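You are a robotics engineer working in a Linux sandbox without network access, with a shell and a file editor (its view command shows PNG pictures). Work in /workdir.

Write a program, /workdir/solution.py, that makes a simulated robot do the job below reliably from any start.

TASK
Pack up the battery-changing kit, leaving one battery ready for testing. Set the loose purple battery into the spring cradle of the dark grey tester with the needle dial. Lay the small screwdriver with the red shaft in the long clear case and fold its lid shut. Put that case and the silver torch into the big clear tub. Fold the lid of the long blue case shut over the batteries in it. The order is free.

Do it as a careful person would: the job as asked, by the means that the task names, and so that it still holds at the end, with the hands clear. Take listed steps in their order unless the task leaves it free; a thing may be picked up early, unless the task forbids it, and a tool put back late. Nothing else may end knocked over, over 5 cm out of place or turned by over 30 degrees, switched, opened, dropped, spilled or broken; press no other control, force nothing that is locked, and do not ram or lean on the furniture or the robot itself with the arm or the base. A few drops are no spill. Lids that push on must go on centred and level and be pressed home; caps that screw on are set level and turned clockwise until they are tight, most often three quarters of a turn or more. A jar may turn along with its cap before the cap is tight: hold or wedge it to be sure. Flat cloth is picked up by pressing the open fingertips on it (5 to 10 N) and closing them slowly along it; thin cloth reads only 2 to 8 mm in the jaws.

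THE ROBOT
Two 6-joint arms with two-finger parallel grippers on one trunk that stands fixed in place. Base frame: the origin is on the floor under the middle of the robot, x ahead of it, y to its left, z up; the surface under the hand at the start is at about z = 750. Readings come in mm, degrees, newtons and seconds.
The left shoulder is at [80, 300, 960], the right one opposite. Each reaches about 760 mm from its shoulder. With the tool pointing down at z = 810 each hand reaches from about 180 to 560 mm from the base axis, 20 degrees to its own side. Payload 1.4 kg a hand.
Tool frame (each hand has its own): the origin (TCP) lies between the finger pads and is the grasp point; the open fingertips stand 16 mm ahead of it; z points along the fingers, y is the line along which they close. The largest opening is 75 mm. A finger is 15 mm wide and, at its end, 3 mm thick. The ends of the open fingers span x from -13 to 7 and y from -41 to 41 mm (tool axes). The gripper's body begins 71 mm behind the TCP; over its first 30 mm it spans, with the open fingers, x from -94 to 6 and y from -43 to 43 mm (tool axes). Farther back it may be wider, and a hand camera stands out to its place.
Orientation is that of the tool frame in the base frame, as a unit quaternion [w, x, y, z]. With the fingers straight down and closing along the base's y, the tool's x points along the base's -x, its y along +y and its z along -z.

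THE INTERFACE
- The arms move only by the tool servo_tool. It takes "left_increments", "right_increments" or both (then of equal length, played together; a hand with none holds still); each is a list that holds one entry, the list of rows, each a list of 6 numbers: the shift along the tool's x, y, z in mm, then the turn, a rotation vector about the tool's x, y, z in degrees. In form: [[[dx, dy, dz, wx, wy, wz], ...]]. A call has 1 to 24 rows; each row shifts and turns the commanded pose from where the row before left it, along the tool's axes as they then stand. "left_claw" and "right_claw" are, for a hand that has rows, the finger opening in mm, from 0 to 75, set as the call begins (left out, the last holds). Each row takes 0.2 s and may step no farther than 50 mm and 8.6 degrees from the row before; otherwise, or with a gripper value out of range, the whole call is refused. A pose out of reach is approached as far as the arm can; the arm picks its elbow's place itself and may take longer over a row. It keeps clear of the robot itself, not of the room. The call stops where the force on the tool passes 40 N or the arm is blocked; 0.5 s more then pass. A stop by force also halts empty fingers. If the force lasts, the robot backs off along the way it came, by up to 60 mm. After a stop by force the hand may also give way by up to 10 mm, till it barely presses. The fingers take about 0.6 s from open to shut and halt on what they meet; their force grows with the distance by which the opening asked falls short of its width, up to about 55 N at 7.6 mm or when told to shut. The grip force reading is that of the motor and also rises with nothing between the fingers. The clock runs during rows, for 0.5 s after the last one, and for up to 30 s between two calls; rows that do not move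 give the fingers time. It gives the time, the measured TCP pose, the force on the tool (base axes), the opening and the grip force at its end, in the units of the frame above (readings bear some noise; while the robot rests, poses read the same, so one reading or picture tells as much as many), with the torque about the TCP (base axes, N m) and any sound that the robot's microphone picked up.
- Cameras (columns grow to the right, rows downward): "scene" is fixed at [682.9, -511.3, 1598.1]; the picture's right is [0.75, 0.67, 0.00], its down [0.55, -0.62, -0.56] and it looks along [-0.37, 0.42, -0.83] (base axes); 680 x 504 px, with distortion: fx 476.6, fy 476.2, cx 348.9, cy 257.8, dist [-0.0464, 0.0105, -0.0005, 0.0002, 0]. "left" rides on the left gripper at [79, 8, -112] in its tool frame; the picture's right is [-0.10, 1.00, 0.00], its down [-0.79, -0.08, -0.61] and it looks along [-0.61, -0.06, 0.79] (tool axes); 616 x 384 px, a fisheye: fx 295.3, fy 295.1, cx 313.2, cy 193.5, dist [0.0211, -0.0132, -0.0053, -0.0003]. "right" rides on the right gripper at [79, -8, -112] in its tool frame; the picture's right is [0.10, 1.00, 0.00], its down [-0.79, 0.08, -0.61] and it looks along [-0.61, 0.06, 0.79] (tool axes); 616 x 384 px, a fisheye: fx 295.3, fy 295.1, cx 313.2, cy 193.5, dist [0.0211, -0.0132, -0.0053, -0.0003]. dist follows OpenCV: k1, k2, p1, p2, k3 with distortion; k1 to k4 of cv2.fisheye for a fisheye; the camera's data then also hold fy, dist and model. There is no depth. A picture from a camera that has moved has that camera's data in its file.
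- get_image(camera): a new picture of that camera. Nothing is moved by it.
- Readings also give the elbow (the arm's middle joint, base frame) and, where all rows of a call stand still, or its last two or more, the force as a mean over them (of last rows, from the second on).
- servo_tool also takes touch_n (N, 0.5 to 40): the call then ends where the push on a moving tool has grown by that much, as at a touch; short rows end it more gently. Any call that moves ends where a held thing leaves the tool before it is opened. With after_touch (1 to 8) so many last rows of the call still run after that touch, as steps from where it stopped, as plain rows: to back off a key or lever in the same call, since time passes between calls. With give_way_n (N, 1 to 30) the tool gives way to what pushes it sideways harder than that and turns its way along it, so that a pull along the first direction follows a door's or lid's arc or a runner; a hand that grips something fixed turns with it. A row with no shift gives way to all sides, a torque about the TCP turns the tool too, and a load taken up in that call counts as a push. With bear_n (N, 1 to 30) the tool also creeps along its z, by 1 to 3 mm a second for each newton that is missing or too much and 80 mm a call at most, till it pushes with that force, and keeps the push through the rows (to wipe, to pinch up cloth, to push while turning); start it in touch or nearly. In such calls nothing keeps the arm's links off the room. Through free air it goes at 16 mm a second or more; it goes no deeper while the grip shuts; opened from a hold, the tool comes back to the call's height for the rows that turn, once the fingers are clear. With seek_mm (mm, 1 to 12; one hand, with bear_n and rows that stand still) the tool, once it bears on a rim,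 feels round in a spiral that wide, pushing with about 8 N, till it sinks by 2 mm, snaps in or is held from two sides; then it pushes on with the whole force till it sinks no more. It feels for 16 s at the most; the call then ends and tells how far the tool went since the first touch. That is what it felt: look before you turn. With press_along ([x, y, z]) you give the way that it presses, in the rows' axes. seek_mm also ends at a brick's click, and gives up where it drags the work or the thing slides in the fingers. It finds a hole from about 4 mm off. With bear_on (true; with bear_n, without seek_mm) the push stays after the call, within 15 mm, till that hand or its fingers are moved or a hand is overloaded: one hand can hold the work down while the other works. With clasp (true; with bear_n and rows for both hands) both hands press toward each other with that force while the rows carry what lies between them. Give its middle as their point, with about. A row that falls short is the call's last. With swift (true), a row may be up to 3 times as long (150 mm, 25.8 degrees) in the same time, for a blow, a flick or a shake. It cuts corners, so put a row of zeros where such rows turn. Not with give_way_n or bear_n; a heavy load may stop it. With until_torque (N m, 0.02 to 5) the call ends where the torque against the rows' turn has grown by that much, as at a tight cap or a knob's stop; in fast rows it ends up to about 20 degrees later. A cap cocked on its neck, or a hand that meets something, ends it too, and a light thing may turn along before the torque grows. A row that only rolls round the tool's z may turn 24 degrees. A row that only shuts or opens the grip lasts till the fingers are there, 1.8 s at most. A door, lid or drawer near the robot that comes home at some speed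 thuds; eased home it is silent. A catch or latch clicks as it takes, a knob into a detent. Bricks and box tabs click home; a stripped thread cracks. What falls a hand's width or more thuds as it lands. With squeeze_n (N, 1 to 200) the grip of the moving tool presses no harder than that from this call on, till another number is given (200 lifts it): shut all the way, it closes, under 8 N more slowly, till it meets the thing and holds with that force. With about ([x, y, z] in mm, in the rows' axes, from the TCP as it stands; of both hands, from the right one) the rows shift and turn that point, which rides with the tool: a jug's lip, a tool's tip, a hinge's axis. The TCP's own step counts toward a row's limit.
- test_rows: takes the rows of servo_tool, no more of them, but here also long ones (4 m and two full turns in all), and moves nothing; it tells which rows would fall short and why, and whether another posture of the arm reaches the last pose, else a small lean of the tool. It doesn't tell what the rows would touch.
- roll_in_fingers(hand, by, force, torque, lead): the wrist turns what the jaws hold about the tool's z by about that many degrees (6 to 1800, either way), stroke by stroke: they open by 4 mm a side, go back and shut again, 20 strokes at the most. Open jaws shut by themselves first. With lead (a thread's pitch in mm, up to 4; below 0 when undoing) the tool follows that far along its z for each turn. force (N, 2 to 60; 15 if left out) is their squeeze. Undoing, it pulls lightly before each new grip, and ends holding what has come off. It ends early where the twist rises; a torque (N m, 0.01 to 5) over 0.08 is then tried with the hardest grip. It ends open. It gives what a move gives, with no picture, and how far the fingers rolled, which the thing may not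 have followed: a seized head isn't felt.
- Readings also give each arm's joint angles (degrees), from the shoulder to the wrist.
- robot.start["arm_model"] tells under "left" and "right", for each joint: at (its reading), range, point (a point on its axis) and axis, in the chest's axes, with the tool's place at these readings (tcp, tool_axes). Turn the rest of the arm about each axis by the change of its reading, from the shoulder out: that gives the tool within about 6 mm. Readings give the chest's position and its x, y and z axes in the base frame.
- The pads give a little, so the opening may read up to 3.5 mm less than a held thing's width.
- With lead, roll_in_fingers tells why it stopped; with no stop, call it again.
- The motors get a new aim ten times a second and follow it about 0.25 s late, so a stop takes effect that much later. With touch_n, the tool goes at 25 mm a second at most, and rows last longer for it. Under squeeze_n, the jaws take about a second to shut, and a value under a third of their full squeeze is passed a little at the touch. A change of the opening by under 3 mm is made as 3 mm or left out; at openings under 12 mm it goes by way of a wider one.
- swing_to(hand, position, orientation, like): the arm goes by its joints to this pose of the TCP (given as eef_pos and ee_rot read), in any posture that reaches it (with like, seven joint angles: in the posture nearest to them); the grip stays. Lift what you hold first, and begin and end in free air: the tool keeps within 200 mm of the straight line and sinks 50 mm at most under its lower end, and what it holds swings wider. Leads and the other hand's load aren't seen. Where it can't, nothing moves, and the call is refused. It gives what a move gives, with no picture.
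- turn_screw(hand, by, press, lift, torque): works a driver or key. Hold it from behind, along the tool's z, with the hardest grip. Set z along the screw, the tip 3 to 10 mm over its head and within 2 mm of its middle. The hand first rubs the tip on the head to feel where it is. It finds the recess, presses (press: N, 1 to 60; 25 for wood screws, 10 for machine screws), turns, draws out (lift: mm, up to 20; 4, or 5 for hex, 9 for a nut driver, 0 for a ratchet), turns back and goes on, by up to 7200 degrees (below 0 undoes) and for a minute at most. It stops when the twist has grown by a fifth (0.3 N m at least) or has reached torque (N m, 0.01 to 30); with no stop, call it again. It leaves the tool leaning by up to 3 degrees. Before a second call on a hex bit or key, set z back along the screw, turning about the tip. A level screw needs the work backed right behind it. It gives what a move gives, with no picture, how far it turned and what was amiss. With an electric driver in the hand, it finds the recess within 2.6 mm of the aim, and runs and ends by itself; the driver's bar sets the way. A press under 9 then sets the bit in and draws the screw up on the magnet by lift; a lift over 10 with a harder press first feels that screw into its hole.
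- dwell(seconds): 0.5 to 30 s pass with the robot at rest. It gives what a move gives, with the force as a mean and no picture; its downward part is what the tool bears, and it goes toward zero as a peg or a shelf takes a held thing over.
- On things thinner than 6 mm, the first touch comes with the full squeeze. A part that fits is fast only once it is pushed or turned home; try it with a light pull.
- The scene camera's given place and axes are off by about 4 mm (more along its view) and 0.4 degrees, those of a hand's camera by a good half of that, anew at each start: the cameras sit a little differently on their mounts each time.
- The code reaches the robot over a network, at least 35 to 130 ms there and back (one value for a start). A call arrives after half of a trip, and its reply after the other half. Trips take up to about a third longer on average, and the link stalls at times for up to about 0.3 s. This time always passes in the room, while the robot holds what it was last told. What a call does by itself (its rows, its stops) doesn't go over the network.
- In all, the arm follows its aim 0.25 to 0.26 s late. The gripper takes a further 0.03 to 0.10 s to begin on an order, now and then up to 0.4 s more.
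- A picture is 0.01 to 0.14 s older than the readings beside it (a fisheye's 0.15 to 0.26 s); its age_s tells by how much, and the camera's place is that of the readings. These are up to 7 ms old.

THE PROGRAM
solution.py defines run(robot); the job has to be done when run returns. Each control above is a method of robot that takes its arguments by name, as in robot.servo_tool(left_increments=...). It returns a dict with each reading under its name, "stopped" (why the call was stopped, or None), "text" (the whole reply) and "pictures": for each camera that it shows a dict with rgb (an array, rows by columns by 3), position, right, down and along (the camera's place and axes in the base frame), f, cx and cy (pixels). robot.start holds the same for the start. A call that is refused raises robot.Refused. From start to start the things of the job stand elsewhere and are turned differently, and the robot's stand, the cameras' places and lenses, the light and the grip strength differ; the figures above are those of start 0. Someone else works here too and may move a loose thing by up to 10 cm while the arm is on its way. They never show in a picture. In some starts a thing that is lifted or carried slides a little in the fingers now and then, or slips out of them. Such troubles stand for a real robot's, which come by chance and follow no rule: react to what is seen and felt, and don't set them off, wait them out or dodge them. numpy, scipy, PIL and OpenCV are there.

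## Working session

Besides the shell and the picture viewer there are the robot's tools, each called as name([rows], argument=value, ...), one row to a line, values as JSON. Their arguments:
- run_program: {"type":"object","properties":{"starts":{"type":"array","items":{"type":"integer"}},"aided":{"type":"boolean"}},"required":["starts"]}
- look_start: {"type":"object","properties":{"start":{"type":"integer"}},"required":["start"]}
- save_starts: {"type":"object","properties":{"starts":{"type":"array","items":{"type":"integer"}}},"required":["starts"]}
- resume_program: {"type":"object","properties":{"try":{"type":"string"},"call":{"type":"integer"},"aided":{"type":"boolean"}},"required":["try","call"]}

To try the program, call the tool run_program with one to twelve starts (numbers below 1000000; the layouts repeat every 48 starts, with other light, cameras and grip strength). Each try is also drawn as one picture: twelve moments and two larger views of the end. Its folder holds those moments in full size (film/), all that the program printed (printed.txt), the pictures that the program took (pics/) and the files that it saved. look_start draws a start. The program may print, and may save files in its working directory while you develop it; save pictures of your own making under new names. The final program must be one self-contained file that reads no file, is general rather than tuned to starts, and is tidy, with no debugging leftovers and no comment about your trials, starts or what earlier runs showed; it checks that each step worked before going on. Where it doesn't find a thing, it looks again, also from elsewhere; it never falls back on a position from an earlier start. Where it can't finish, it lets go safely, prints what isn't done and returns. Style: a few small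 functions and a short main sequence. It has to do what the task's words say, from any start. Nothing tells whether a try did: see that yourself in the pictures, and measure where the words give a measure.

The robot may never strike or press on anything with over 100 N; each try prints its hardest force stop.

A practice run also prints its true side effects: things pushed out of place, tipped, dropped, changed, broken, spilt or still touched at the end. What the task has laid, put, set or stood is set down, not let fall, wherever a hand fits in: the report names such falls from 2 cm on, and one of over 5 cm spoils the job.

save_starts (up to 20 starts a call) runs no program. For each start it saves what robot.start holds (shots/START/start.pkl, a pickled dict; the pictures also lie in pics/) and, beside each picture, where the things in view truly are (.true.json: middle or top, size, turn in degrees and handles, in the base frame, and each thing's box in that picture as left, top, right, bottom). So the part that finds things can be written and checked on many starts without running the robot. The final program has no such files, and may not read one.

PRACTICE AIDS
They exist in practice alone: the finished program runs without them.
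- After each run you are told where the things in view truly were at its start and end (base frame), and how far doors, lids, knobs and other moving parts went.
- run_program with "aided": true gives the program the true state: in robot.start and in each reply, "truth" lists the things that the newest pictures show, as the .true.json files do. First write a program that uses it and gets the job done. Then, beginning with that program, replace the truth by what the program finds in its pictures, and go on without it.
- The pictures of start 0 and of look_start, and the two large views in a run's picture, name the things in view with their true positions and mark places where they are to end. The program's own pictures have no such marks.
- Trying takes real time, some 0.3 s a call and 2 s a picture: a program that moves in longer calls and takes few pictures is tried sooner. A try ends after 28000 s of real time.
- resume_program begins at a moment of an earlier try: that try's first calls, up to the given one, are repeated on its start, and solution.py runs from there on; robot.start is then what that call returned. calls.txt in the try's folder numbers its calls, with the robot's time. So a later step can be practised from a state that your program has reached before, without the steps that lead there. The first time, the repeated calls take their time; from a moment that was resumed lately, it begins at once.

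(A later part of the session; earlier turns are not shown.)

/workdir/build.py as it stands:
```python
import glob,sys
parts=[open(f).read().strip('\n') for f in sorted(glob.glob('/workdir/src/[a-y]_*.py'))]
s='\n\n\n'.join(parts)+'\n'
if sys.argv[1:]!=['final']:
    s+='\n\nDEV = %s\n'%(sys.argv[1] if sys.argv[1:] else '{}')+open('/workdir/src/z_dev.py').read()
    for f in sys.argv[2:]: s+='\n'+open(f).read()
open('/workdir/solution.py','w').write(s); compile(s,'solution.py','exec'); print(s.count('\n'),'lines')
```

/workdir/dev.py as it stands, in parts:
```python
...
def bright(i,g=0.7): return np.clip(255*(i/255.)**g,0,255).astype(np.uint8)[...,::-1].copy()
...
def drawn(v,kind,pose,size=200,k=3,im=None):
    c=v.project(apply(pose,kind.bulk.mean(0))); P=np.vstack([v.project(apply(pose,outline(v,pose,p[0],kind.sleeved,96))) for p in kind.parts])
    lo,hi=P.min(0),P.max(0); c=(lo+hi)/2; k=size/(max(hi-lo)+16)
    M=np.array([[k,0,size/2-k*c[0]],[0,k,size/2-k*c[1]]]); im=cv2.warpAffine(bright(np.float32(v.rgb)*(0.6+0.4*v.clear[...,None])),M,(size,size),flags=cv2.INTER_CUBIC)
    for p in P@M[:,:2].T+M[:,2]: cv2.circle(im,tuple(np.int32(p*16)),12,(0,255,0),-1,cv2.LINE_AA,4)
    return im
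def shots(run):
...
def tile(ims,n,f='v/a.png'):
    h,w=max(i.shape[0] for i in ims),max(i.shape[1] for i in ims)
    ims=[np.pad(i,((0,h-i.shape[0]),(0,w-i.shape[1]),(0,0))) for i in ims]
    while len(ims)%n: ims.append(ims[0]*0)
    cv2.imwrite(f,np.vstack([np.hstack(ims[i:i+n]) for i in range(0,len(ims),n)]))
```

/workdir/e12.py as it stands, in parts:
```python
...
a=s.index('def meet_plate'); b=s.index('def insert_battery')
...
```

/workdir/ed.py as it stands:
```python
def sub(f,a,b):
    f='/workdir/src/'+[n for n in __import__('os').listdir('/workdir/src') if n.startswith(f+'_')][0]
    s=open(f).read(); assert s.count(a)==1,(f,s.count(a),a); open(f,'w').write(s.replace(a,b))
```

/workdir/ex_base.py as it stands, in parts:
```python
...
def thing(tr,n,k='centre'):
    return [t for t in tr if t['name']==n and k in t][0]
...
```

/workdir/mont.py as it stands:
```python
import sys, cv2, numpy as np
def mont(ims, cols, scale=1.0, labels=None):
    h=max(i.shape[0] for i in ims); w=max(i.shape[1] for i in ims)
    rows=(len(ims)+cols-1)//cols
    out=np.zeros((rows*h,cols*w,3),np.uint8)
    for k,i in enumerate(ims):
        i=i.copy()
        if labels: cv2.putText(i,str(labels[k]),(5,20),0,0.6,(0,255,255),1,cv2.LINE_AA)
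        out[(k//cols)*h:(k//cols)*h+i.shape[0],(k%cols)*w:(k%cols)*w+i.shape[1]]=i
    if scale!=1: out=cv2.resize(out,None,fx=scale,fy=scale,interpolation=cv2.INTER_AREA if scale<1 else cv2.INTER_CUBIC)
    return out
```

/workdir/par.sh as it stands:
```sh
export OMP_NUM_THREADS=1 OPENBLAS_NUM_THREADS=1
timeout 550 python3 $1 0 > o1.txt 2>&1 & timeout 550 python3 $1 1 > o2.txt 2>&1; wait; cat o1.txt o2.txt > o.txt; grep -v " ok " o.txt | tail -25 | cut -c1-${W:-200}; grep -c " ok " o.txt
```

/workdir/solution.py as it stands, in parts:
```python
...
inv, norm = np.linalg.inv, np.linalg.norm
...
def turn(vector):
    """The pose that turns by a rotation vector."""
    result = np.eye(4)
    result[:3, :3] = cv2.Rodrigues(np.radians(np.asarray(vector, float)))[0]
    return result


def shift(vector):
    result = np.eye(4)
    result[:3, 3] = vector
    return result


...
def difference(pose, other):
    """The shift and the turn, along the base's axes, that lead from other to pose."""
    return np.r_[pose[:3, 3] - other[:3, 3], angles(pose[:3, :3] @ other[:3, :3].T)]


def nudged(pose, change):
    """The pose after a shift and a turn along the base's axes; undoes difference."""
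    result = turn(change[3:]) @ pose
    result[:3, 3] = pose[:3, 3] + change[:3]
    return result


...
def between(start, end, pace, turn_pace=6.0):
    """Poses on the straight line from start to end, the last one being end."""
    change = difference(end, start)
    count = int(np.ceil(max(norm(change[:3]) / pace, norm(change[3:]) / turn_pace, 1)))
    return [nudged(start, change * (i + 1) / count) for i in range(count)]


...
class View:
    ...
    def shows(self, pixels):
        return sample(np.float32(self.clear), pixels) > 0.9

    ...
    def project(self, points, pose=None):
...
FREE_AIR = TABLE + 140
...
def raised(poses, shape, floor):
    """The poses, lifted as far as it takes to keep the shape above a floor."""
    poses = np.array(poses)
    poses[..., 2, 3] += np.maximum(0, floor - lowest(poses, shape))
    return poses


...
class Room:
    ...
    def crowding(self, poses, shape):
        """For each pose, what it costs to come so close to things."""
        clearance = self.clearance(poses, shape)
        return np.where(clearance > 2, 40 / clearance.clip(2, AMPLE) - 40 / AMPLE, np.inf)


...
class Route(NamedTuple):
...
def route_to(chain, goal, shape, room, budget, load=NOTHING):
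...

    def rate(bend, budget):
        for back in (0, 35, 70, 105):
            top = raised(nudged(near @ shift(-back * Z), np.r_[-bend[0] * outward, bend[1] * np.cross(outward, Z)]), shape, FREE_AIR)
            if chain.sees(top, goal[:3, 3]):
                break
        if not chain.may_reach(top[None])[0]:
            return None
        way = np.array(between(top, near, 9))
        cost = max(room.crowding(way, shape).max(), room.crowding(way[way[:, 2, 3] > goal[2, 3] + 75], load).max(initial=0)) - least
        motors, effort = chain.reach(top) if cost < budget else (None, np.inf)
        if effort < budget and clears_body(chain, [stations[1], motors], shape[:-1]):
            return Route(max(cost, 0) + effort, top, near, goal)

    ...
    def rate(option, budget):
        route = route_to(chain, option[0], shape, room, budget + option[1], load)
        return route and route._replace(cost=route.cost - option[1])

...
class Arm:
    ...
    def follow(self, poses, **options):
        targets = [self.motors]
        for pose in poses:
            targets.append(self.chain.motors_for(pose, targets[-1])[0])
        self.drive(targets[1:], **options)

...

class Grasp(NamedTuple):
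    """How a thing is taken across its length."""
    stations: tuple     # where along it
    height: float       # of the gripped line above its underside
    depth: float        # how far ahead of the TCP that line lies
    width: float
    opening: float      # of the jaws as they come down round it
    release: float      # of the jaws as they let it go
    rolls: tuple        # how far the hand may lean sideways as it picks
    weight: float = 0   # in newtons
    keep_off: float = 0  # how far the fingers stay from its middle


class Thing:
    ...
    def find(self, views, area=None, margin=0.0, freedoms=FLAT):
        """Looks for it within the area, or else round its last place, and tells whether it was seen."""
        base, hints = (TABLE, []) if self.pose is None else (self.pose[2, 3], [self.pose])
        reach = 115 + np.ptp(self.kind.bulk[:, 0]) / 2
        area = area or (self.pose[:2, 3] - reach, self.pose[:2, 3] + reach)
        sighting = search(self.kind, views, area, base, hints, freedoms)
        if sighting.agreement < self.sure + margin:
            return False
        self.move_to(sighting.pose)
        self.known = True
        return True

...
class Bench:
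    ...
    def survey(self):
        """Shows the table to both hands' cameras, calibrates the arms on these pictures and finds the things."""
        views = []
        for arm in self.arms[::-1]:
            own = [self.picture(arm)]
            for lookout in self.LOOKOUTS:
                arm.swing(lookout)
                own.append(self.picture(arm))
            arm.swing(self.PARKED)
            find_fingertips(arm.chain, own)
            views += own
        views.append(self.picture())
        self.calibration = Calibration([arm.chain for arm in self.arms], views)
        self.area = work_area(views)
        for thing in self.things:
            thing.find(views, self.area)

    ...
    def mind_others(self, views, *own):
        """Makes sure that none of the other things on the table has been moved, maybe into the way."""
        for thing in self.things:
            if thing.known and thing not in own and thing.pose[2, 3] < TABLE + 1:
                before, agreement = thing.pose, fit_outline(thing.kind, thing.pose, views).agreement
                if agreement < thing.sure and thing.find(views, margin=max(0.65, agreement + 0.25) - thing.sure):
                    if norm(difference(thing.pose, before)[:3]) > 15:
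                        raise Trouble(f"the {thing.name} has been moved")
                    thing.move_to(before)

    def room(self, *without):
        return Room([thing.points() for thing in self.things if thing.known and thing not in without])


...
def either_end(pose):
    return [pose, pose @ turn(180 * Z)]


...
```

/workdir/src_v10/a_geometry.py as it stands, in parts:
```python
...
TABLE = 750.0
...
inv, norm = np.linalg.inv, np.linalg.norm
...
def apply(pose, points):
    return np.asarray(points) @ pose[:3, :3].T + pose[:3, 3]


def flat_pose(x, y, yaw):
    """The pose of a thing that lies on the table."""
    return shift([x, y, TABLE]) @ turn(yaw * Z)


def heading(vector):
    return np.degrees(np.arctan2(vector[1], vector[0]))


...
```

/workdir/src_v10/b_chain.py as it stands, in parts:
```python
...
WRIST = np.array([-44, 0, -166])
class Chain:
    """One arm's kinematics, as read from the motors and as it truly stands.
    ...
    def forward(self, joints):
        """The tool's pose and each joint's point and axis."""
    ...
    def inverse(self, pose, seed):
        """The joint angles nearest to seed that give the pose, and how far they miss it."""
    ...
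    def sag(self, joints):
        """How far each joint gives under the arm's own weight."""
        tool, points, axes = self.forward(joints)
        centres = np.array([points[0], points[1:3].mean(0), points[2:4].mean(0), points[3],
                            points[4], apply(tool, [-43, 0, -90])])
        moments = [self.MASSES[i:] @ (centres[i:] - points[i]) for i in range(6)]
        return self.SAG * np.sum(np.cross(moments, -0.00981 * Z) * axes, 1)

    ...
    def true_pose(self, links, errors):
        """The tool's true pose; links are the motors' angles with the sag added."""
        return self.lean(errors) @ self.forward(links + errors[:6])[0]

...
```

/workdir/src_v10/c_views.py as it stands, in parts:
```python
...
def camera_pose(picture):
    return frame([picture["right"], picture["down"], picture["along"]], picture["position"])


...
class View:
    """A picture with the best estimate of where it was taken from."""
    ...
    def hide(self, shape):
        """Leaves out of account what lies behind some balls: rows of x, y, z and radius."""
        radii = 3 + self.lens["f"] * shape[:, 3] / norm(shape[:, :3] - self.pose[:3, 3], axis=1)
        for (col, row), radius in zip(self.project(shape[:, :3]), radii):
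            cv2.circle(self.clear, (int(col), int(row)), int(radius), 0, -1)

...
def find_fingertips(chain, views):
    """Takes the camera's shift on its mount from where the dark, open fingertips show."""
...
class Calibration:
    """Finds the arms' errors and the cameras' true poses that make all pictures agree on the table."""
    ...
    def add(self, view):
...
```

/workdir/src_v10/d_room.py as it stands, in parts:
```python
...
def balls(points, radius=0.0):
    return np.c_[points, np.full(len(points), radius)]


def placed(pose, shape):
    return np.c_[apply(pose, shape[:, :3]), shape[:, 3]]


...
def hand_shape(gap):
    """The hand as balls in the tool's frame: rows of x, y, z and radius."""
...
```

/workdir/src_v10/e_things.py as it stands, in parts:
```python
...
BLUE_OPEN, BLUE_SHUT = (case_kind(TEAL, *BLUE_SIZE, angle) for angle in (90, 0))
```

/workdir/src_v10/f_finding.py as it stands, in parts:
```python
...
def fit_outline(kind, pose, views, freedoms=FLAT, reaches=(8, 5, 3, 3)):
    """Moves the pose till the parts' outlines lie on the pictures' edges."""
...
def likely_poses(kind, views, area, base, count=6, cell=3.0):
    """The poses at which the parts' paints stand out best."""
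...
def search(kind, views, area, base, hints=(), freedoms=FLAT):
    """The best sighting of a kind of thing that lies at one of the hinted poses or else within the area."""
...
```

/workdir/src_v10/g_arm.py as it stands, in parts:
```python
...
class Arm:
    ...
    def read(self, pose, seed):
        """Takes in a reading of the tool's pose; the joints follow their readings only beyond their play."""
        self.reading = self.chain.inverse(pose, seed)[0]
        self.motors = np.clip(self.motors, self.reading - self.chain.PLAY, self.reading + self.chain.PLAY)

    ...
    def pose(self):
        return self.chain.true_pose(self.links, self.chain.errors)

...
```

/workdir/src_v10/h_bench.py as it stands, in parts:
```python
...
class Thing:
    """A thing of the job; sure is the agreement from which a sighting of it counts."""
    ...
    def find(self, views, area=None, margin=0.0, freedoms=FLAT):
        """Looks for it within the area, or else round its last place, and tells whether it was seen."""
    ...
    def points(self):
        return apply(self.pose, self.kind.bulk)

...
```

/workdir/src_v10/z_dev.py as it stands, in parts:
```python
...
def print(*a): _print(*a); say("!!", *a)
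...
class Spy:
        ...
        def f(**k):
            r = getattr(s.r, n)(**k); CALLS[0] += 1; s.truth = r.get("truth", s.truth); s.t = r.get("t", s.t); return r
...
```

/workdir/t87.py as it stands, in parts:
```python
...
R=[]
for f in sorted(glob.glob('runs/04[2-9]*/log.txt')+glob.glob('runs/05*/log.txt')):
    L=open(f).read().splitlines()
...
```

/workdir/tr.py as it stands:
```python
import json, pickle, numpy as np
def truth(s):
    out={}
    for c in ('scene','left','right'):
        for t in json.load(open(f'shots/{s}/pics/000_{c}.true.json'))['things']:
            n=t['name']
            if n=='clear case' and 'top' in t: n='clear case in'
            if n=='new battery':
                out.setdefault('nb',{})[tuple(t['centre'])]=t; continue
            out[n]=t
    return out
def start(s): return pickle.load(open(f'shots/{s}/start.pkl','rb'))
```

run_program(starts=[157], aided=true)

```text
start 157: the program ran to its end; ended at 373 s after 257 calls; force stops 0; side effects: none; picture: runs/056_start157/film.png
truly, at the start (base frame, mm): doubtful battery middle [600.0, 284.0, 757.0], turned 47.0 degrees; tester cradle top [604.0, 44.0, 760.0], turned -90.0 degrees; small screwdriver middle [365.0, -58.0, 757.0], turned -112.0 degrees; clear case top [425.0, 129.0, 754.0], turned -47.0 degrees; clear case lid middle [457.0, 158.0, 804.0], turned to 95.0 degrees (shut 0.0, open 95.0); clear case middle [425.0, 129.0, 759.0], turned -47.0 degrees; clear plastic tub middle [558.0, -163.0, 808.0], turned 180.0 degrees; torch middle [354.0, -232.0, 772.0], turned -73.0 degrees; blue case lid middle [483.0, -443.0, 808.0], turned to 90.0 degrees (shut 0.0, open 95.0); new battery middle [420.0, -377.0, 761.0], turned -88.0 degrees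; new battery middle [436.0, -379.0, 761.0], turned -91.0 degrees; new battery middle [453.0, -385.0, 761.0], turned 94.0 degrees; blue case middle [440.0, -443.0, 760.0], turned -90.0 degrees; notebook middle [630.0, -480.0, 756.0], turned -6.0 degrees; test button middle [628.0, 47.0, 773.0], slid to -0.0 (shut 0.0, open 3.0); battery tester middle [640.0, 47.0, 764.0], turned -90.0 degrees
truly, at the end (base frame, mm): doubtful battery middle [612.0, 35.0, 767.0], turned -90.0 degrees; tester cradle top [611.0, 35.0, 760.0], turned -88.0 degrees; small screwdriver middle [560.0, -160.0, 765.0], turned -90.0 degrees; clear case top [569.0, -162.0, 758.0], turned -91.0 degrees; clear case lid middle [568.0, -162.0, 778.0], turned to -0.0 degrees (shut 0.0, open 95.0); clear case middle [569.0, -162.0, 763.0], turned -91.0 degrees; clear plastic tub middle [558.0, -163.0, 808.0], turned 180.0 degrees; torch middle [491.0, -166.0, 776.0], turned 90.0 degrees; blue case lid middle [439.0, -443.0, 775.0], turned to -0.0 degrees (shut 0.0, open 95.0); blue case middle [440.0, -443.0, 760.0], turned -90.0 degrees; new battery middle [420.0, -377.0, 761.0], turned -88.0 degrees; new battery middle [436.0, -379.0, 761.0], turned -91.0 degrees; new battery middle [453.0, -385.0, 761.0], turned 94.0 degrees; yellow duster middle [523.0, -742.0, 751.0], its own corners [[413.0, -649.0, 751.0], [428.0, -846.0, 752.0], [626.0, -831.0, 752.0], [611.0, -635.0, 752.0]], 100% lying open
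truly, parts that move: clear case lid turns from 0 (shut) to 95 (open) degrees: 95 at the start, -0 to 95 on the way, -0 at the end; blue case lid turns from 0 (shut) to 95 (open) degrees: 90 at the start, -0 to 90 on the way, -0 at the end; test button slides from 0 (shut) to 3 (open) mm: -0 at the start, -0 to -0 on the way, -0 at the end; reverse button slides from 0 (shut) to 2 (open) mm: -0 at the start, -0 to -0 on the way, -0 at the end; forward button slides from 0 (shut) to 2 (open) mm: -0 at the start, -0 to -0 on the way, -0 at the end; tester cradle spring slides from 0 (shut) to 6 (open) mm: -0 at the start, -0 to 3.6 on the way, 2.9 at the end; tester needle turns from -50 (shut) to 50 (open) degrees: -50 at the start, -50 to -50 on the way, -50 at the end; pink case lid turns from 0 (shut) to 95 (open) degrees: -0 at the start, -0 to -0 on the way, -0 at the end
stow_torch: the torch is not where it was
```

```bash
cd /workdir && cat dev.py; ls runs/055_start157/pics | grep png | sed 's/.png//' | tr '\n' ' '; cat runs/055_start157/pics/239_left.json 2>/dev/null || ls runs/055_start157/pics/239*
```

```text
import glob,pickle,time,sys,json
for f in sorted(glob.glob('/workdir/src/[a-y]_*.py')): exec(compile(open(f).read(),f,'exec'))
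from mont import mont
np.set_printoptions(precision=2,suppress=True,linewidth=200)
def bright(i,g=0.7): return np.clip(255*(i/255.)**g,0,255).astype(np.uint8)[...,::-1].copy()
def old_views(run):
    st,sc,log=pickle.load(open(run+'/log.pkl','rb'))
    ch={h:Chain(st,h) for h in ('left','right')}; V=[View(sc['pictures']['scene'])]
    for h,r,p,c in log:
        k=ch[h]; q,_=k.inverse(camera_pose(p)@inv(k.mount),np.array(r[h+'_joint angles'])[k.used]); qc,_=k.inverse(c,q)
        V.append(View(p,k,q+k.sag(q)-k.PLAY*np.tanh((qc-q)/0.1))); V[-1].q=q; V[-1].lag=qc-q
    return st,list(ch.values()),V
import geo
from tr import truth,start
def onplane(v,uv,z): return geo.onplane(v.lens,v.pose,uv,z)
def button(v,c):
    uv=v.project(np.array(c,float)); H,W=v.red.shape
    if not(10<uv[0]<W-10 and 10<uv[1]<H-10): return None
    m=((v.blue<-0.45)&(v.light>-0.5)).astype(np.uint8); n,l,s,ce=cv2.connectedComponentsWithStats(m)
    ok=[i for i in range(1,n) if s[i,4]>6 and norm(onplane(v,ce[i],c[2])-c)<40]
    if not ok: return None
    i=max(ok,key=lambda i:-v.blue[l==i].min())
    return (onplane(v,ce[i],c[2]-1)-c)[:2]
def calibrated(run):
    st,ch,V=old_views(run); [find_fingertips(k,[v for v in V if v.chain is k][:6]) for k in ch]; C=Calibration(ch,V); return st,ch,V,C
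def plane(v,F,xs,ys,z,img=None):
    P=apply(F,lattice(xs,ys,[z])).reshape(len(xs),len(ys),3)
    return sample(v.rgb if img is None else img,v.project(P))
def loadposes(f):
    V=[]
    for l,p in pickle.load(open(f,'rb')): V.append(View(l)); V[-1].pose=p
    return V
def gridded(img,xs,ys,every=5,k=1,lab=10):
    img=np.ascontiguousarray(img); o=img.copy()
    for i,x in enumerate(xs):
        if abs(x/every-round(x/every))<1e-4:
            cv2.line(o,(0,i*k),(o.shape[1],i*k),(0,255,0),1)
            if round(x)%lab==0: cv2.putText(img,'%d'%round(x),(0,i*k+4),0,0.4,(0,255,255),1); cv2.putText(o,'%d'%round(x),(0,i*k+4),0,0.4,(0,255,255),1)
    for j,y in enumerate(ys):
        if abs(y/every-round(y/every))<1e-4:
            cv2.line(o,(j*k,0),(j*k,o.shape[0]),(0,255,0),1)
            if round(y)%lab==0: cv2.putText(img,'%d'%round(y),(j*k-8,10),0,0.4,(0,255,255),1); cv2.putText(o,'%d'%round(y),(j*k-8,10),0,0.4,(0,255,255),1)
    return cv2.addWeighted(img,0.85,o,0.15,0)
def tomo(V,F,axis,along,us,zs,ch=lambda v:np.log(v.rgb.mean(2)+5)):
    acc=0;cnt=0
    for v in V:
        P=lattice(us,along,zs).reshape(len(us),len(along),len(zs),3) if axis=='y' else lattice(along,us,zs).reshape(len(along),len(us),len(zs),3).transpose(1,0,2,3)
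        g=sample(ch(v),v.project(apply(F,P)),np.nan); g=np.nanmedian(g,1).astype(np.float32)
        gz,gu=np.gradient(g.T); e=np.hypot(gu,gz)/abs(us[1]-us[0]); ok=np.isfinite(e); acc=acc+np.sqrt(np.nan_to_num(e)); cnt=cnt+ok
    a=acc/np.maximum(cnt,1); return cv2.cvtColor(np.clip((a-np.percentile(a,5))/(a.max()-np.percentile(a,5))*255,0,255).astype(np.uint8),cv2.COLOR_GRAY2BGR)
def loadviews(run,f):
    st=pickle.load(open(run+'/log.pkl','rb')); ch={h:Chain(st[0],h) for h in ('left','right')}; L=pickle.load(open(f,'rb')); V=[]
    for (l,p),h in zip(L,[None]+[e[0] for e in st[2]]): V.append(View(l,ch.get(h))); V[-1].pose=p
    return V
KINDS={'doubtful battery':BATTERY,'tester cradle':TESTER,'small screwdriver':SCREWDRIVER,'torch':TORCH,'clear plastic tub':TUB,'clear case':CLEAR_OPEN,'blue case':BLUE_OPEN}
def truepose(t): return flat_pose(*t.get('centre',t.get('top'))[:2],t['yaw'])
def drawn(v,kind,pose,size=200,k=3,im=None):
    c=v.project(apply(pose,kind.bulk.mean(0))); P=np.vstack([v.project(apply(pose,outline(v,pose,p[0],kind.sleeved,96))) for p in kind.parts])
    lo,hi=P.min(0),P.max(0); c=(lo+hi)/2; k=size/(max(hi-lo)+16)
    M=np.array([[k,0,size/2-k*c[0]],[0,k,size/2-k*c[1]]]); im=cv2.warpAffine(bright(np.float32(v.rgb)*(0.6+0.4*v.clear[...,None])),M,(size,size),flags=cv2.INTER_CUBIC)
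    for p in P@M[:,:2].T+M[:,2]: cv2.circle(im,tuple(np.int32(p*16)),12,(0,255,0),-1,cv2.LINE_AA,4)
    return im
def shots(run):
    st,S=pickle.load(open(run+'/shots.pkl','rb'))
    try: ch={h:Chain(st,h) for h in ('left','right')}
    except Exception: s0=start(int(run.split('start')[1])); ch={h:Chain(s0,h) for h in ('left','right')}
    def get(i):
        s=S[i]; k=ch.get(s['side'])
        if k: k.errors=s['errors']
        v=View(s['lens'],k,s['links'],s['gap'] or 0); v.pose=s['pose']; v.shot=s; return v
    return get,S
def tile(ims,n,f='v/a.png'):
    h,w=max(i.shape[0] for i in ims),max(i.shape[1] for i in ims)
    ims=[np.pad(i,((0,h-i.shape[0]),(0,w-i.shape[1]),(0,0))) for i in ims]
    while len(ims)%n: ims.append(ims[0]*0)
    cv2.imwrite(f,np.vstack([np.hstack(ims[i:i+n]) for i in range(0,len(ims),n)]))
000_left 000_right 000_scene 001_right 004_right 007_right 009_right 012_right 014_right 017_left 020_left 023_left 025_left 028_left 030_left 033_scene 037_right 038_scene 053_right 054_scene 060_left 061_scene 064_left 065_scene 077_left 078_scene 080_left 081_scene 087_left 090_left 091_scene 103_left 104_scene 107_left 108_scene 111_left 112_scene 121_left 122_scene 124_left 125_scene 130_left 137_left 139_left 144_left 147_left 151_left 152_scene 156_left 157_scene 172_left 174_left 179_left 181_left 184_left 185_scene 188_left 189_scene 200_left 203_left 206_left 208_left 211_left 212_scene 216_left 217_scene 227_left 229_left 234_left 236_left 243_right 244_scene 247_right 248_scene 252_right 253_scene 264_right 265_scene 268_right 269_scene 272_right 273_scene 287_right 292_right 293_scene 296_right 297_scene 306_right 307_scene 309_right 310_scene 317_right 320_right 321_scene 324_right 325_scene 336_right 337_scene 339_right 340_scene 347_right ls: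 cannot access 'runs/055_start157/pics/239*': No such file or directory
```

```bash
cd /workdir && cat runs/055_start157/pics/243_right.json; echo; cat > replay.py <<'EOF'
# rebuilds calibrated views from the pictures of a final (log-less) run
exec(open('dev.py').read())
import os
def load(run,name):
    p=json.load(open(f'{run}/pics/{name}.json')); p['rgb']=cv2.imread(f'{run}/pics/{name}.png')[...,::-1].copy(); return p
def replay(run,st):
    names=sorted(f[:-4] for f in os.listdir(run+'/pics') if f.endswith('.png') and not f.startswith('000'))
    ch={h:Chain(st,h) for h in ('left','right')}; last={h:k.home for h,k in ch.items()}
    def view(n,gap=75):
        p=load(run,n); h=n.split('_')[1]
        if h=='scene': return View(p)
        k=ch[h]; pose=camera_pose(p)@inv(k.mount)
        b=heading(apply(pose,WRIST)-k.points[0]); roll=(heading(-pose[:3,0])-b+180)%360-180
        q=k.inverse(pose,[b*k.axes[0,2],40,90,30,90,roll*k.axes[5,2]])[0]
        return View(p,k,q+k.sag(q),gap)
    V=[view(n) for n in names[:13]]
    for k in ch.values(): find_fingertips(k,[v for v in V if v.chain is k])
    C=Calibration([ch['left'],ch['right']],V)
    def get(i,gap=75):
        n=[n for n in names if int(n[:3])==i][0]; v=view(n,gap)
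        if v.chain: C.add(v)
        else: v.pose=V[-1].pose
        return v
    return get,V,names
EOF
cat > t89.py <<'EOF'
exec(open('replay.py').read())
st=pickle.load(open('runs/056_start157/shots.pkl','rb'))[0]
get,V,names=replay('runs/055_start157',st)
v=[get(53),get(54)]; b=Thing('blue',BLUE_SHUT,0.5); b.pose=flat_pose(440,-443,-90); print(b.find(v[:1]),b.pose[:3,3])
ims=[]
for i in (243,247,252,264,268,272,292,296,306):
    vs=[get(i),get(i+1)]; a=fit_outline(b.kind,b.pose,vs); r=115+100
    s=search(b.kind,vs,(b.pose[:2,3]-r,b.pose[:2,3]+r),TABLE,[b.pose])
    print(i,'in place %.2f'%a.agreement,a.pose[:2,3],'best %.2f'%s.agreement,s.pose[:2,3],heading(s.pose[:3,0]).round())
    if a.agreement<0.5: ims+=[drawn(x,b.kind,p,250) for p in (a.pose,s.pose) for x in vs]
tile(ims,4)
EOF
python3 t89.py
```

```text
{"position": [325.1, 143.6, 1004.0], "right": [0.6654, 0.7316, 0.148], "down": [0.3827, -0.5047, 0.7739], "along": [0.6409, -0.4583, -0.6158], "f": 295.3, "cx": 313.2, "cy": 193.5, "fy": 295.1, "dist": [0.0211, -0.0132, -0.0053, -0.0003], "model": "fisheye", "age_s": 0.256}
True [ 445.1  -444.44  750.  ]
243 in place 0.96 [ 443.44 -445.61] best 0.96 [ 443.44 -445.61] -90.0
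247 in place 0.95 [ 443.16 -445.81] best 0.95 [ 443.16 -445.81] -90.0
252 in place 0.94 [ 443.39 -446.14] best 0.94 [ 443.39 -446.14] -90.0
264 in place 0.67 [ 441.92 -445.95] best 0.67 [ 441.92 -445.95] -91.0
268 in place 0.98 [ 443.39 -445.88] best 0.98 [ 443.39 -445.88] -90.0
272 in place 0.97 [ 443.48 -445.58] best 0.97 [ 443.48 -445.58] -90.0
292 in place 1.00 [ 442.73 -445.69] best 1.00 [ 442.73 -445.69] -90.0
296 in place 1.00 [ 442.62 -445.79] best 1.00 [ 442.62 -445.79] -90.0
306 in place 0.48 [ 443.81 -445.13] best 0.48 [ 443.81 -445.13] -90.0
```

```bash
cd /workdir && cat > t89.py <<'EOF'
exec(open('replay.py').read())
st=pickle.load(open('runs/056_start157/shots.pkl','rb'))[0]
get,V,names=replay('runs/055_start157',st)
b=Thing('blue',BLUE_SHUT,0.5); b.pose=flat_pose(443.4,-445.8,-90)
for i in (243,247,252): get(i)
vs=[get(264,68),get(265)]; k=vs[0].chain
joints=k.forward(vs[0].links)[1]; links=np.linspace(joints[:-1],joints[1:],10).reshape(-1,3); tool=k.true_pose(vs[0].links,k.errors)
vs[1].hide(np.vstack([balls(links,55),placed(tool,hand_shape(68))]))
ims=[]
for views in (vs,vs[:1],vs[1:]):
    a=fit_outline(b.kind,b.pose,views); r=215
    print('in place %.2f'%a.agreement, [( '%.2f'%s.agreement,s.pose[:2,3].round().tolist()) for s in (fit_outline(b.kind,p,views) for p in likely_poses(b.kind,views,(b.pose[:2,3]-r,b.pose[:2,3]+r),TABLE))])
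tile([bright(np.float32(v.rgb)*(0.5+0.5*v.clear[...,None])) for v in vs],2)
EOF
python3 t89.py
```

```text
in place 0.58 [('0.30', [673.0, -425.0]), ('0.58', [442.0, -446.0]), ('0.54', [619.0, -424.0]), ('0.21', [629.0, -421.0]), ('0.36', [656.0, -428.0]), ('0.43', [442.0, -397.0])]
in place 0.00 []
in place 0.58 [('0.30', [673.0, -425.0]), ('0.58', [442.0, -446.0]), ('0.54', [619.0, -424.0]), ('0.21', [629.0, -421.0]), ('0.36', [656.0, -428.0]), ('0.43', [442.0, -397.0])]
```

View /workdir/v/a.png

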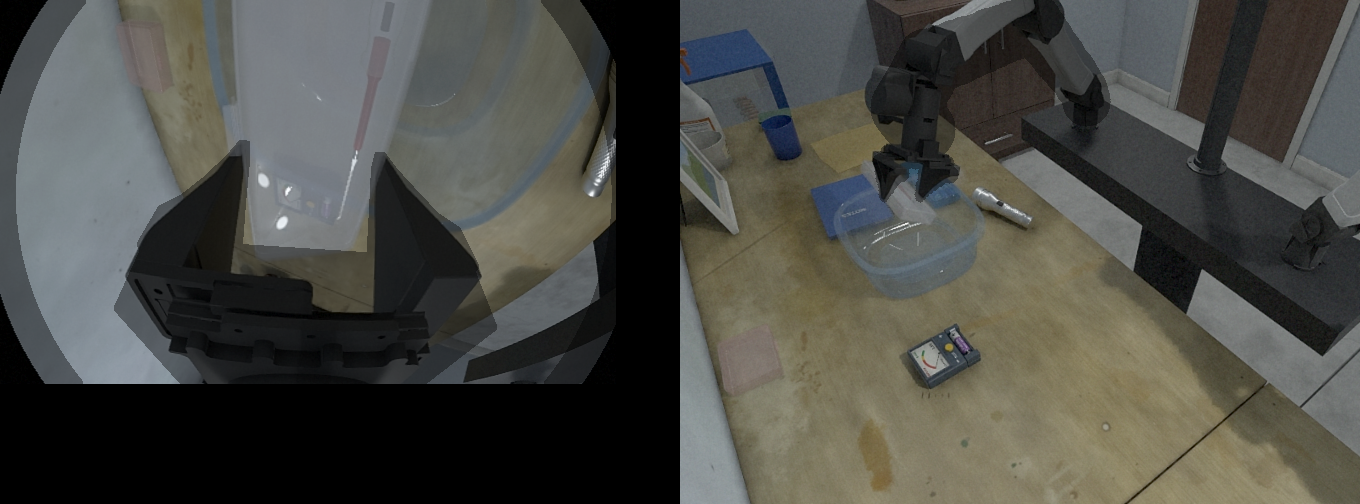

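```bash
cd /workdir && grep -H -B2 "^!!.*has been moved" runs/0[45]*/log.txt | grep -E "search|!!" | sed -E 's#runs/##; s#/log.txt##; s/ +/ /g' | cut -c1-170 | tail -50; echo; cat runs/05[1-6]*/printed.txt | sort | uniq -c | sort -rn | head -30
```

```text
045_start112- search ['TORCH'] (285.3 -155.2 750.0) yaw -91.5 agree 0.35 moved [-3.1 -2.5 -1.9] 0.3s
045_start112- search ['TUB'] (526.4 -63.3 750.0) yaw 176.8 agree 0.91 moved [52.6 33. 1.9] 0.2s
045_start112:!! stow_case: the tub has been moved
051_start126- search ['TUB'] (607.7 -103.1 750.0) yaw 176.9 agree 0.96 moved [90.9 -9.6 -0.3] 0.1s
051_start126:!! stow_case: the tub has been moved
053_start140- search ['TORCH'] (465.6 -74.4 750.0) yaw 64.9 agree 0.46 moved [190.7 112.4 -22.6] 0.3s
053_start140- search ['TUB'] (576.0 -84.8 750.0) yaw 1.3 agree 0.84 moved [ 62.2 -23.7 -1.7] 0.2s
053_start140:!! stow_case: the tub has been moved

      7 stow_case: the clear case slipped out of the fingers
      3 stow_torch: the torch is not where it was
      3 stow_case: the tub is nowhere to be seen
      3 stow_case: the tub has been moved
      3 stow_case: the torch is nowhere to be seen
      3 stow_case: the clear case is not where it was
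      2 stow_torch: neither hand can take the torch to its place
      2 stow_case: the tub is not where it was
      2 stow_case: the blue case has been moved
      1 stow_torch: the torch slipped out of the fingers
      1 stow_screwdriver: the tub has been moved
      1 stow_case: something is in the way of the left hand
      1 stow_case: something is in the way of the clear case
      1 load_battery: the battery slipped out of the fingers
      1 Not done: put the clear case into the tub
```

```bash
cd /workdir && python3 - <<'EOF'
exec(open('ed.py').read())
sub('h', """class Grasp(NamedTuple):
    \"\"\"How a thing is taken""", """STRAY = 120     # the farthest that a thing may be found from its place after someone has moved it


class Grasp(NamedTuple):
    \"\"\"How a thing is taken""")
sub('h', "reach = 115 + np.ptp", "reach = STRAY + np.ptp")
sub('h', "if norm(difference(thing.pose, before)[:3]) > 15:", "if 15 < norm(difference(thing.pose, before)[:3]) < STRAY:")
sub('d', "        cost = max(room.crowding(way, shape).max(), room.crowding(way[way[:, 2, 3] > goal[2, 3] + 75], load).max(initial=0)) - least\n",
 "        high_up = way[way[:, 2, 3] > goal[2, 3] + 75]\n        cost = max(room.crowding(way, shape).max(), room.crowding(high_up, load).max(initial=0)) - least\n") if False else None
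EOF
python3 build.py final; sed -n '1011,1015p;1592,1597p' solution.py | cut -c1-150; awk '{ if (length>130) print FNR": "length": "$0 }' solution.py
```

```text
1848 lines
            self.follow([pose for leg, pace in zip(zip(stations, stations[1:]), (12, 25, 25)) for pose in between(*leg, pace)], **options)
            self.way_out = []

    def set_jaws(self, opening, **options):
        self.relax()


def case_spots(bench, side):
    poses = [(cost, pose) for cost, y in ((0, -12), (3, -24)) for pose in either_end(bench.tub.pose @ turn(side * Z) @ shift([0, y, 7]))]
    return Spots(poses, TUB_FLOOR, bench.room(bench.clear_case))

568: 133:             top = raised(nudged(near @ shift(-back * Z), np.r_[-bend[0] * outward, bend[1] * np.cross(outward, Z)]), shape, FREE_AIR)
574: 132:         cost = max(room.crowding(way, shape).max(), room.crowding(way[way[:, 2, 3] > goal[2, 3] + 75], load).max(initial=0)) - least
805: 131:         nearest = sorted(views, key=lambda view: (not view.shows(view.project(pose[:3, 3])), norm(view.pose[:3, 3] - pose[:3, 3])))
1011: 138:             self.follow([pose for leg, pace in zip(zip(stations, stations[1:]), (12, 25, 25)) for pose in between(*leg, pace)], **options)
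1166: 135:         for arm in [arm for arm in self.arms if arm.held] or sorted(self.arms, key=lambda arm: norm(arm.chain.points[0] - last_place)):
1595: 137:     poses = [(cost, pose) for cost, y in ((0, -12), (3, -24)) for pose in either_end(bench.tub.pose @ turn(side * Z) @ shift([0, y, 7]))]
```

```bash
cd /workdir && python3 - <<'EOF'
exec(open('ed.py').read())
sub('d', """            top = raised(nudged(near @ shift(-back * Z), np.r_[-bend[0] * outward, bend[1] * np.cross(outward, Z)]), shape, FREE_AIR)
""", """            top = raised(nudged(near @ shift(-back * Z), change), shape, FREE_AIR)
""")
sub('d', """    def rate(bend, budget):
        for back""", """    def rate(bend, budget):
        change = np.r_[-bend[0] * outward, bend[1] * np.cross(outward, Z)]
        for back""")
sub('d', "        cost = max(room.crowding(way, shape).max(), room.crowding(way[way[:, 2, 3] > goal[2, 3] + 75], load).max(initial=0)) - least\n",
 "        high_up = way[way[:, 2, 3] > goal[2, 3] + 75]\n        cost = max(room.crowding(way, shape).max(), room.crowding(high_up, load).max(initial=0)) - least\n")
sub('f', """        nearest = sorted(views, key=lambda view: (not view.shows(view.project(pose[:3, 3])), norm(view.pose[:3, 3] - pose[:3, 3])))
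""", """        place = pose[:3, 3]
        nearest = sorted(views, key=lambda view: (not view.shows(view.project(place)), norm(view.pose[:3, 3] - place)))
""")
sub('g', """            self.follow([pose for leg, pace in zip(zip(stations, stations[1:]), (12, 25, 25)) for pose in between(*leg, pace)], **options)
""", """            legs = zip(stations, stations[1:], (12, 25, 25))
            self.follow([pose for leg in legs for pose in between(*leg)], **options)
""")
sub('h', """        views = []
        for arm in [arm for arm in self.arms if arm.held] or sorted(self.arms, key=lambda arm: norm(arm.chain.points[0] - last_place)):
""", """        laden, views = [arm for arm in self.arms if arm.held], []
        for arm in laden or sorted(self.arms, key=lambda arm: norm(arm.chain.points[0] - last_place)):
""")
sub('j', """    poses = [(cost, pose) for cost, y in ((0, -12), (3, -24)) for pose in either_end(bench.tub.pose @ turn(side * Z) @ shift([0, y, 7]))]
""", """    poses = [(cost, pose) for cost, y in ((0, -12), (3, -24))
             for pose in either_end(bench.tub.pose @ turn(side * Z) @ shift([0, y, 7]))]
""")
EOF
bash par.sh fake.py; python3 build.py final && cp solution.py final_v2.py && diff final_v1.py final_v2.py
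```

```text
48
1853 lines
566a567
>         change = np.r_[-bend[0] * outward, bend[1] * np.cross(outward, Z)]
568c569
<             top = raised(nudged(near @ shift(-back * Z), np.r_[-bend[0] * outward, bend[1] * np.cross(outward, Z)]), shape, FREE_AIR)
---
>             top = raised(nudged(near @ shift(-back * Z), change), shape, FREE_AIR)
574c575,576
<         cost = max(room.crowding(way, shape).max(), room.crowding(way[way[:, 2, 3] > goal[2, 3] + 75], load).max(initial=0)) - least
---
>         high_up = way[way[:, 2, 3] > goal[2, 3] + 75]
>         cost = max(room.crowding(way, shape).max(), room.crowding(high_up, load).max(initial=0)) - least
805c807,808
<         nearest = sorted(views, key=lambda view: (not view.shows(view.project(pose[:3, 3])), norm(view.pose[:3, 3] - pose[:3, 3])))
---
>         place = pose[:3, 3]
>         nearest = sorted(views, key=lambda view: (not view.shows(view.project(place)), norm(view.pose[:3, 3] - place)))
1011c1014,1015
<             self.follow([pose for leg, pace in zip(zip(stations, stations[1:]), (12, 25, 25)) for pose in between(*leg, pace)], **options)
---
>             legs = zip(stations, stations[1:], (12, 25, 25))
>             self.follow([pose for leg in legs for pose in between(*leg)], **options)
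1020a1025,1027
> STRAY = 120     # the farthest that a thing may be found from its place after someone has moved it
> 
> 
1057c1064
<         reach = 115 + np.ptp(self.kind.bulk[:, 0]) / 2
---
>         reach = STRAY + np.ptp(self.kind.bulk[:, 0]) / 2
1162,1163c1169,1170
<         views = []
<         for arm in [arm for arm in self.arms if arm.held] or sorted(self.arms, key=lambda arm: norm(arm.chain.points[0] - last_place)):
---
>         laden, views = [arm for arm in self.arms if arm.held], []
>         for arm in laden or sorted(self.arms, key=lambda arm: norm(arm.chain.points[0] - last_place)):
1186c1193
<                     if norm(difference(thing.pose, before)[:3]) > 15:
---
>                     if 15 < norm(difference(thing.pose, before)[:3]) < STRAY:
1592c1599,1600
<     poses = [(cost, pose) for cost, y in ((0, -12), (3, -24)) for pose in either_end(bench.tub.pose @ turn(side * Z) @ shift([0, y, 7]))]
---
>     poses = [(cost, pose) for cost, y in ((0, -12), (3, -24))
>              for pose in either_end(bench.tub.pose @ turn(side * Z) @ shift([0, y, 7]))]
```

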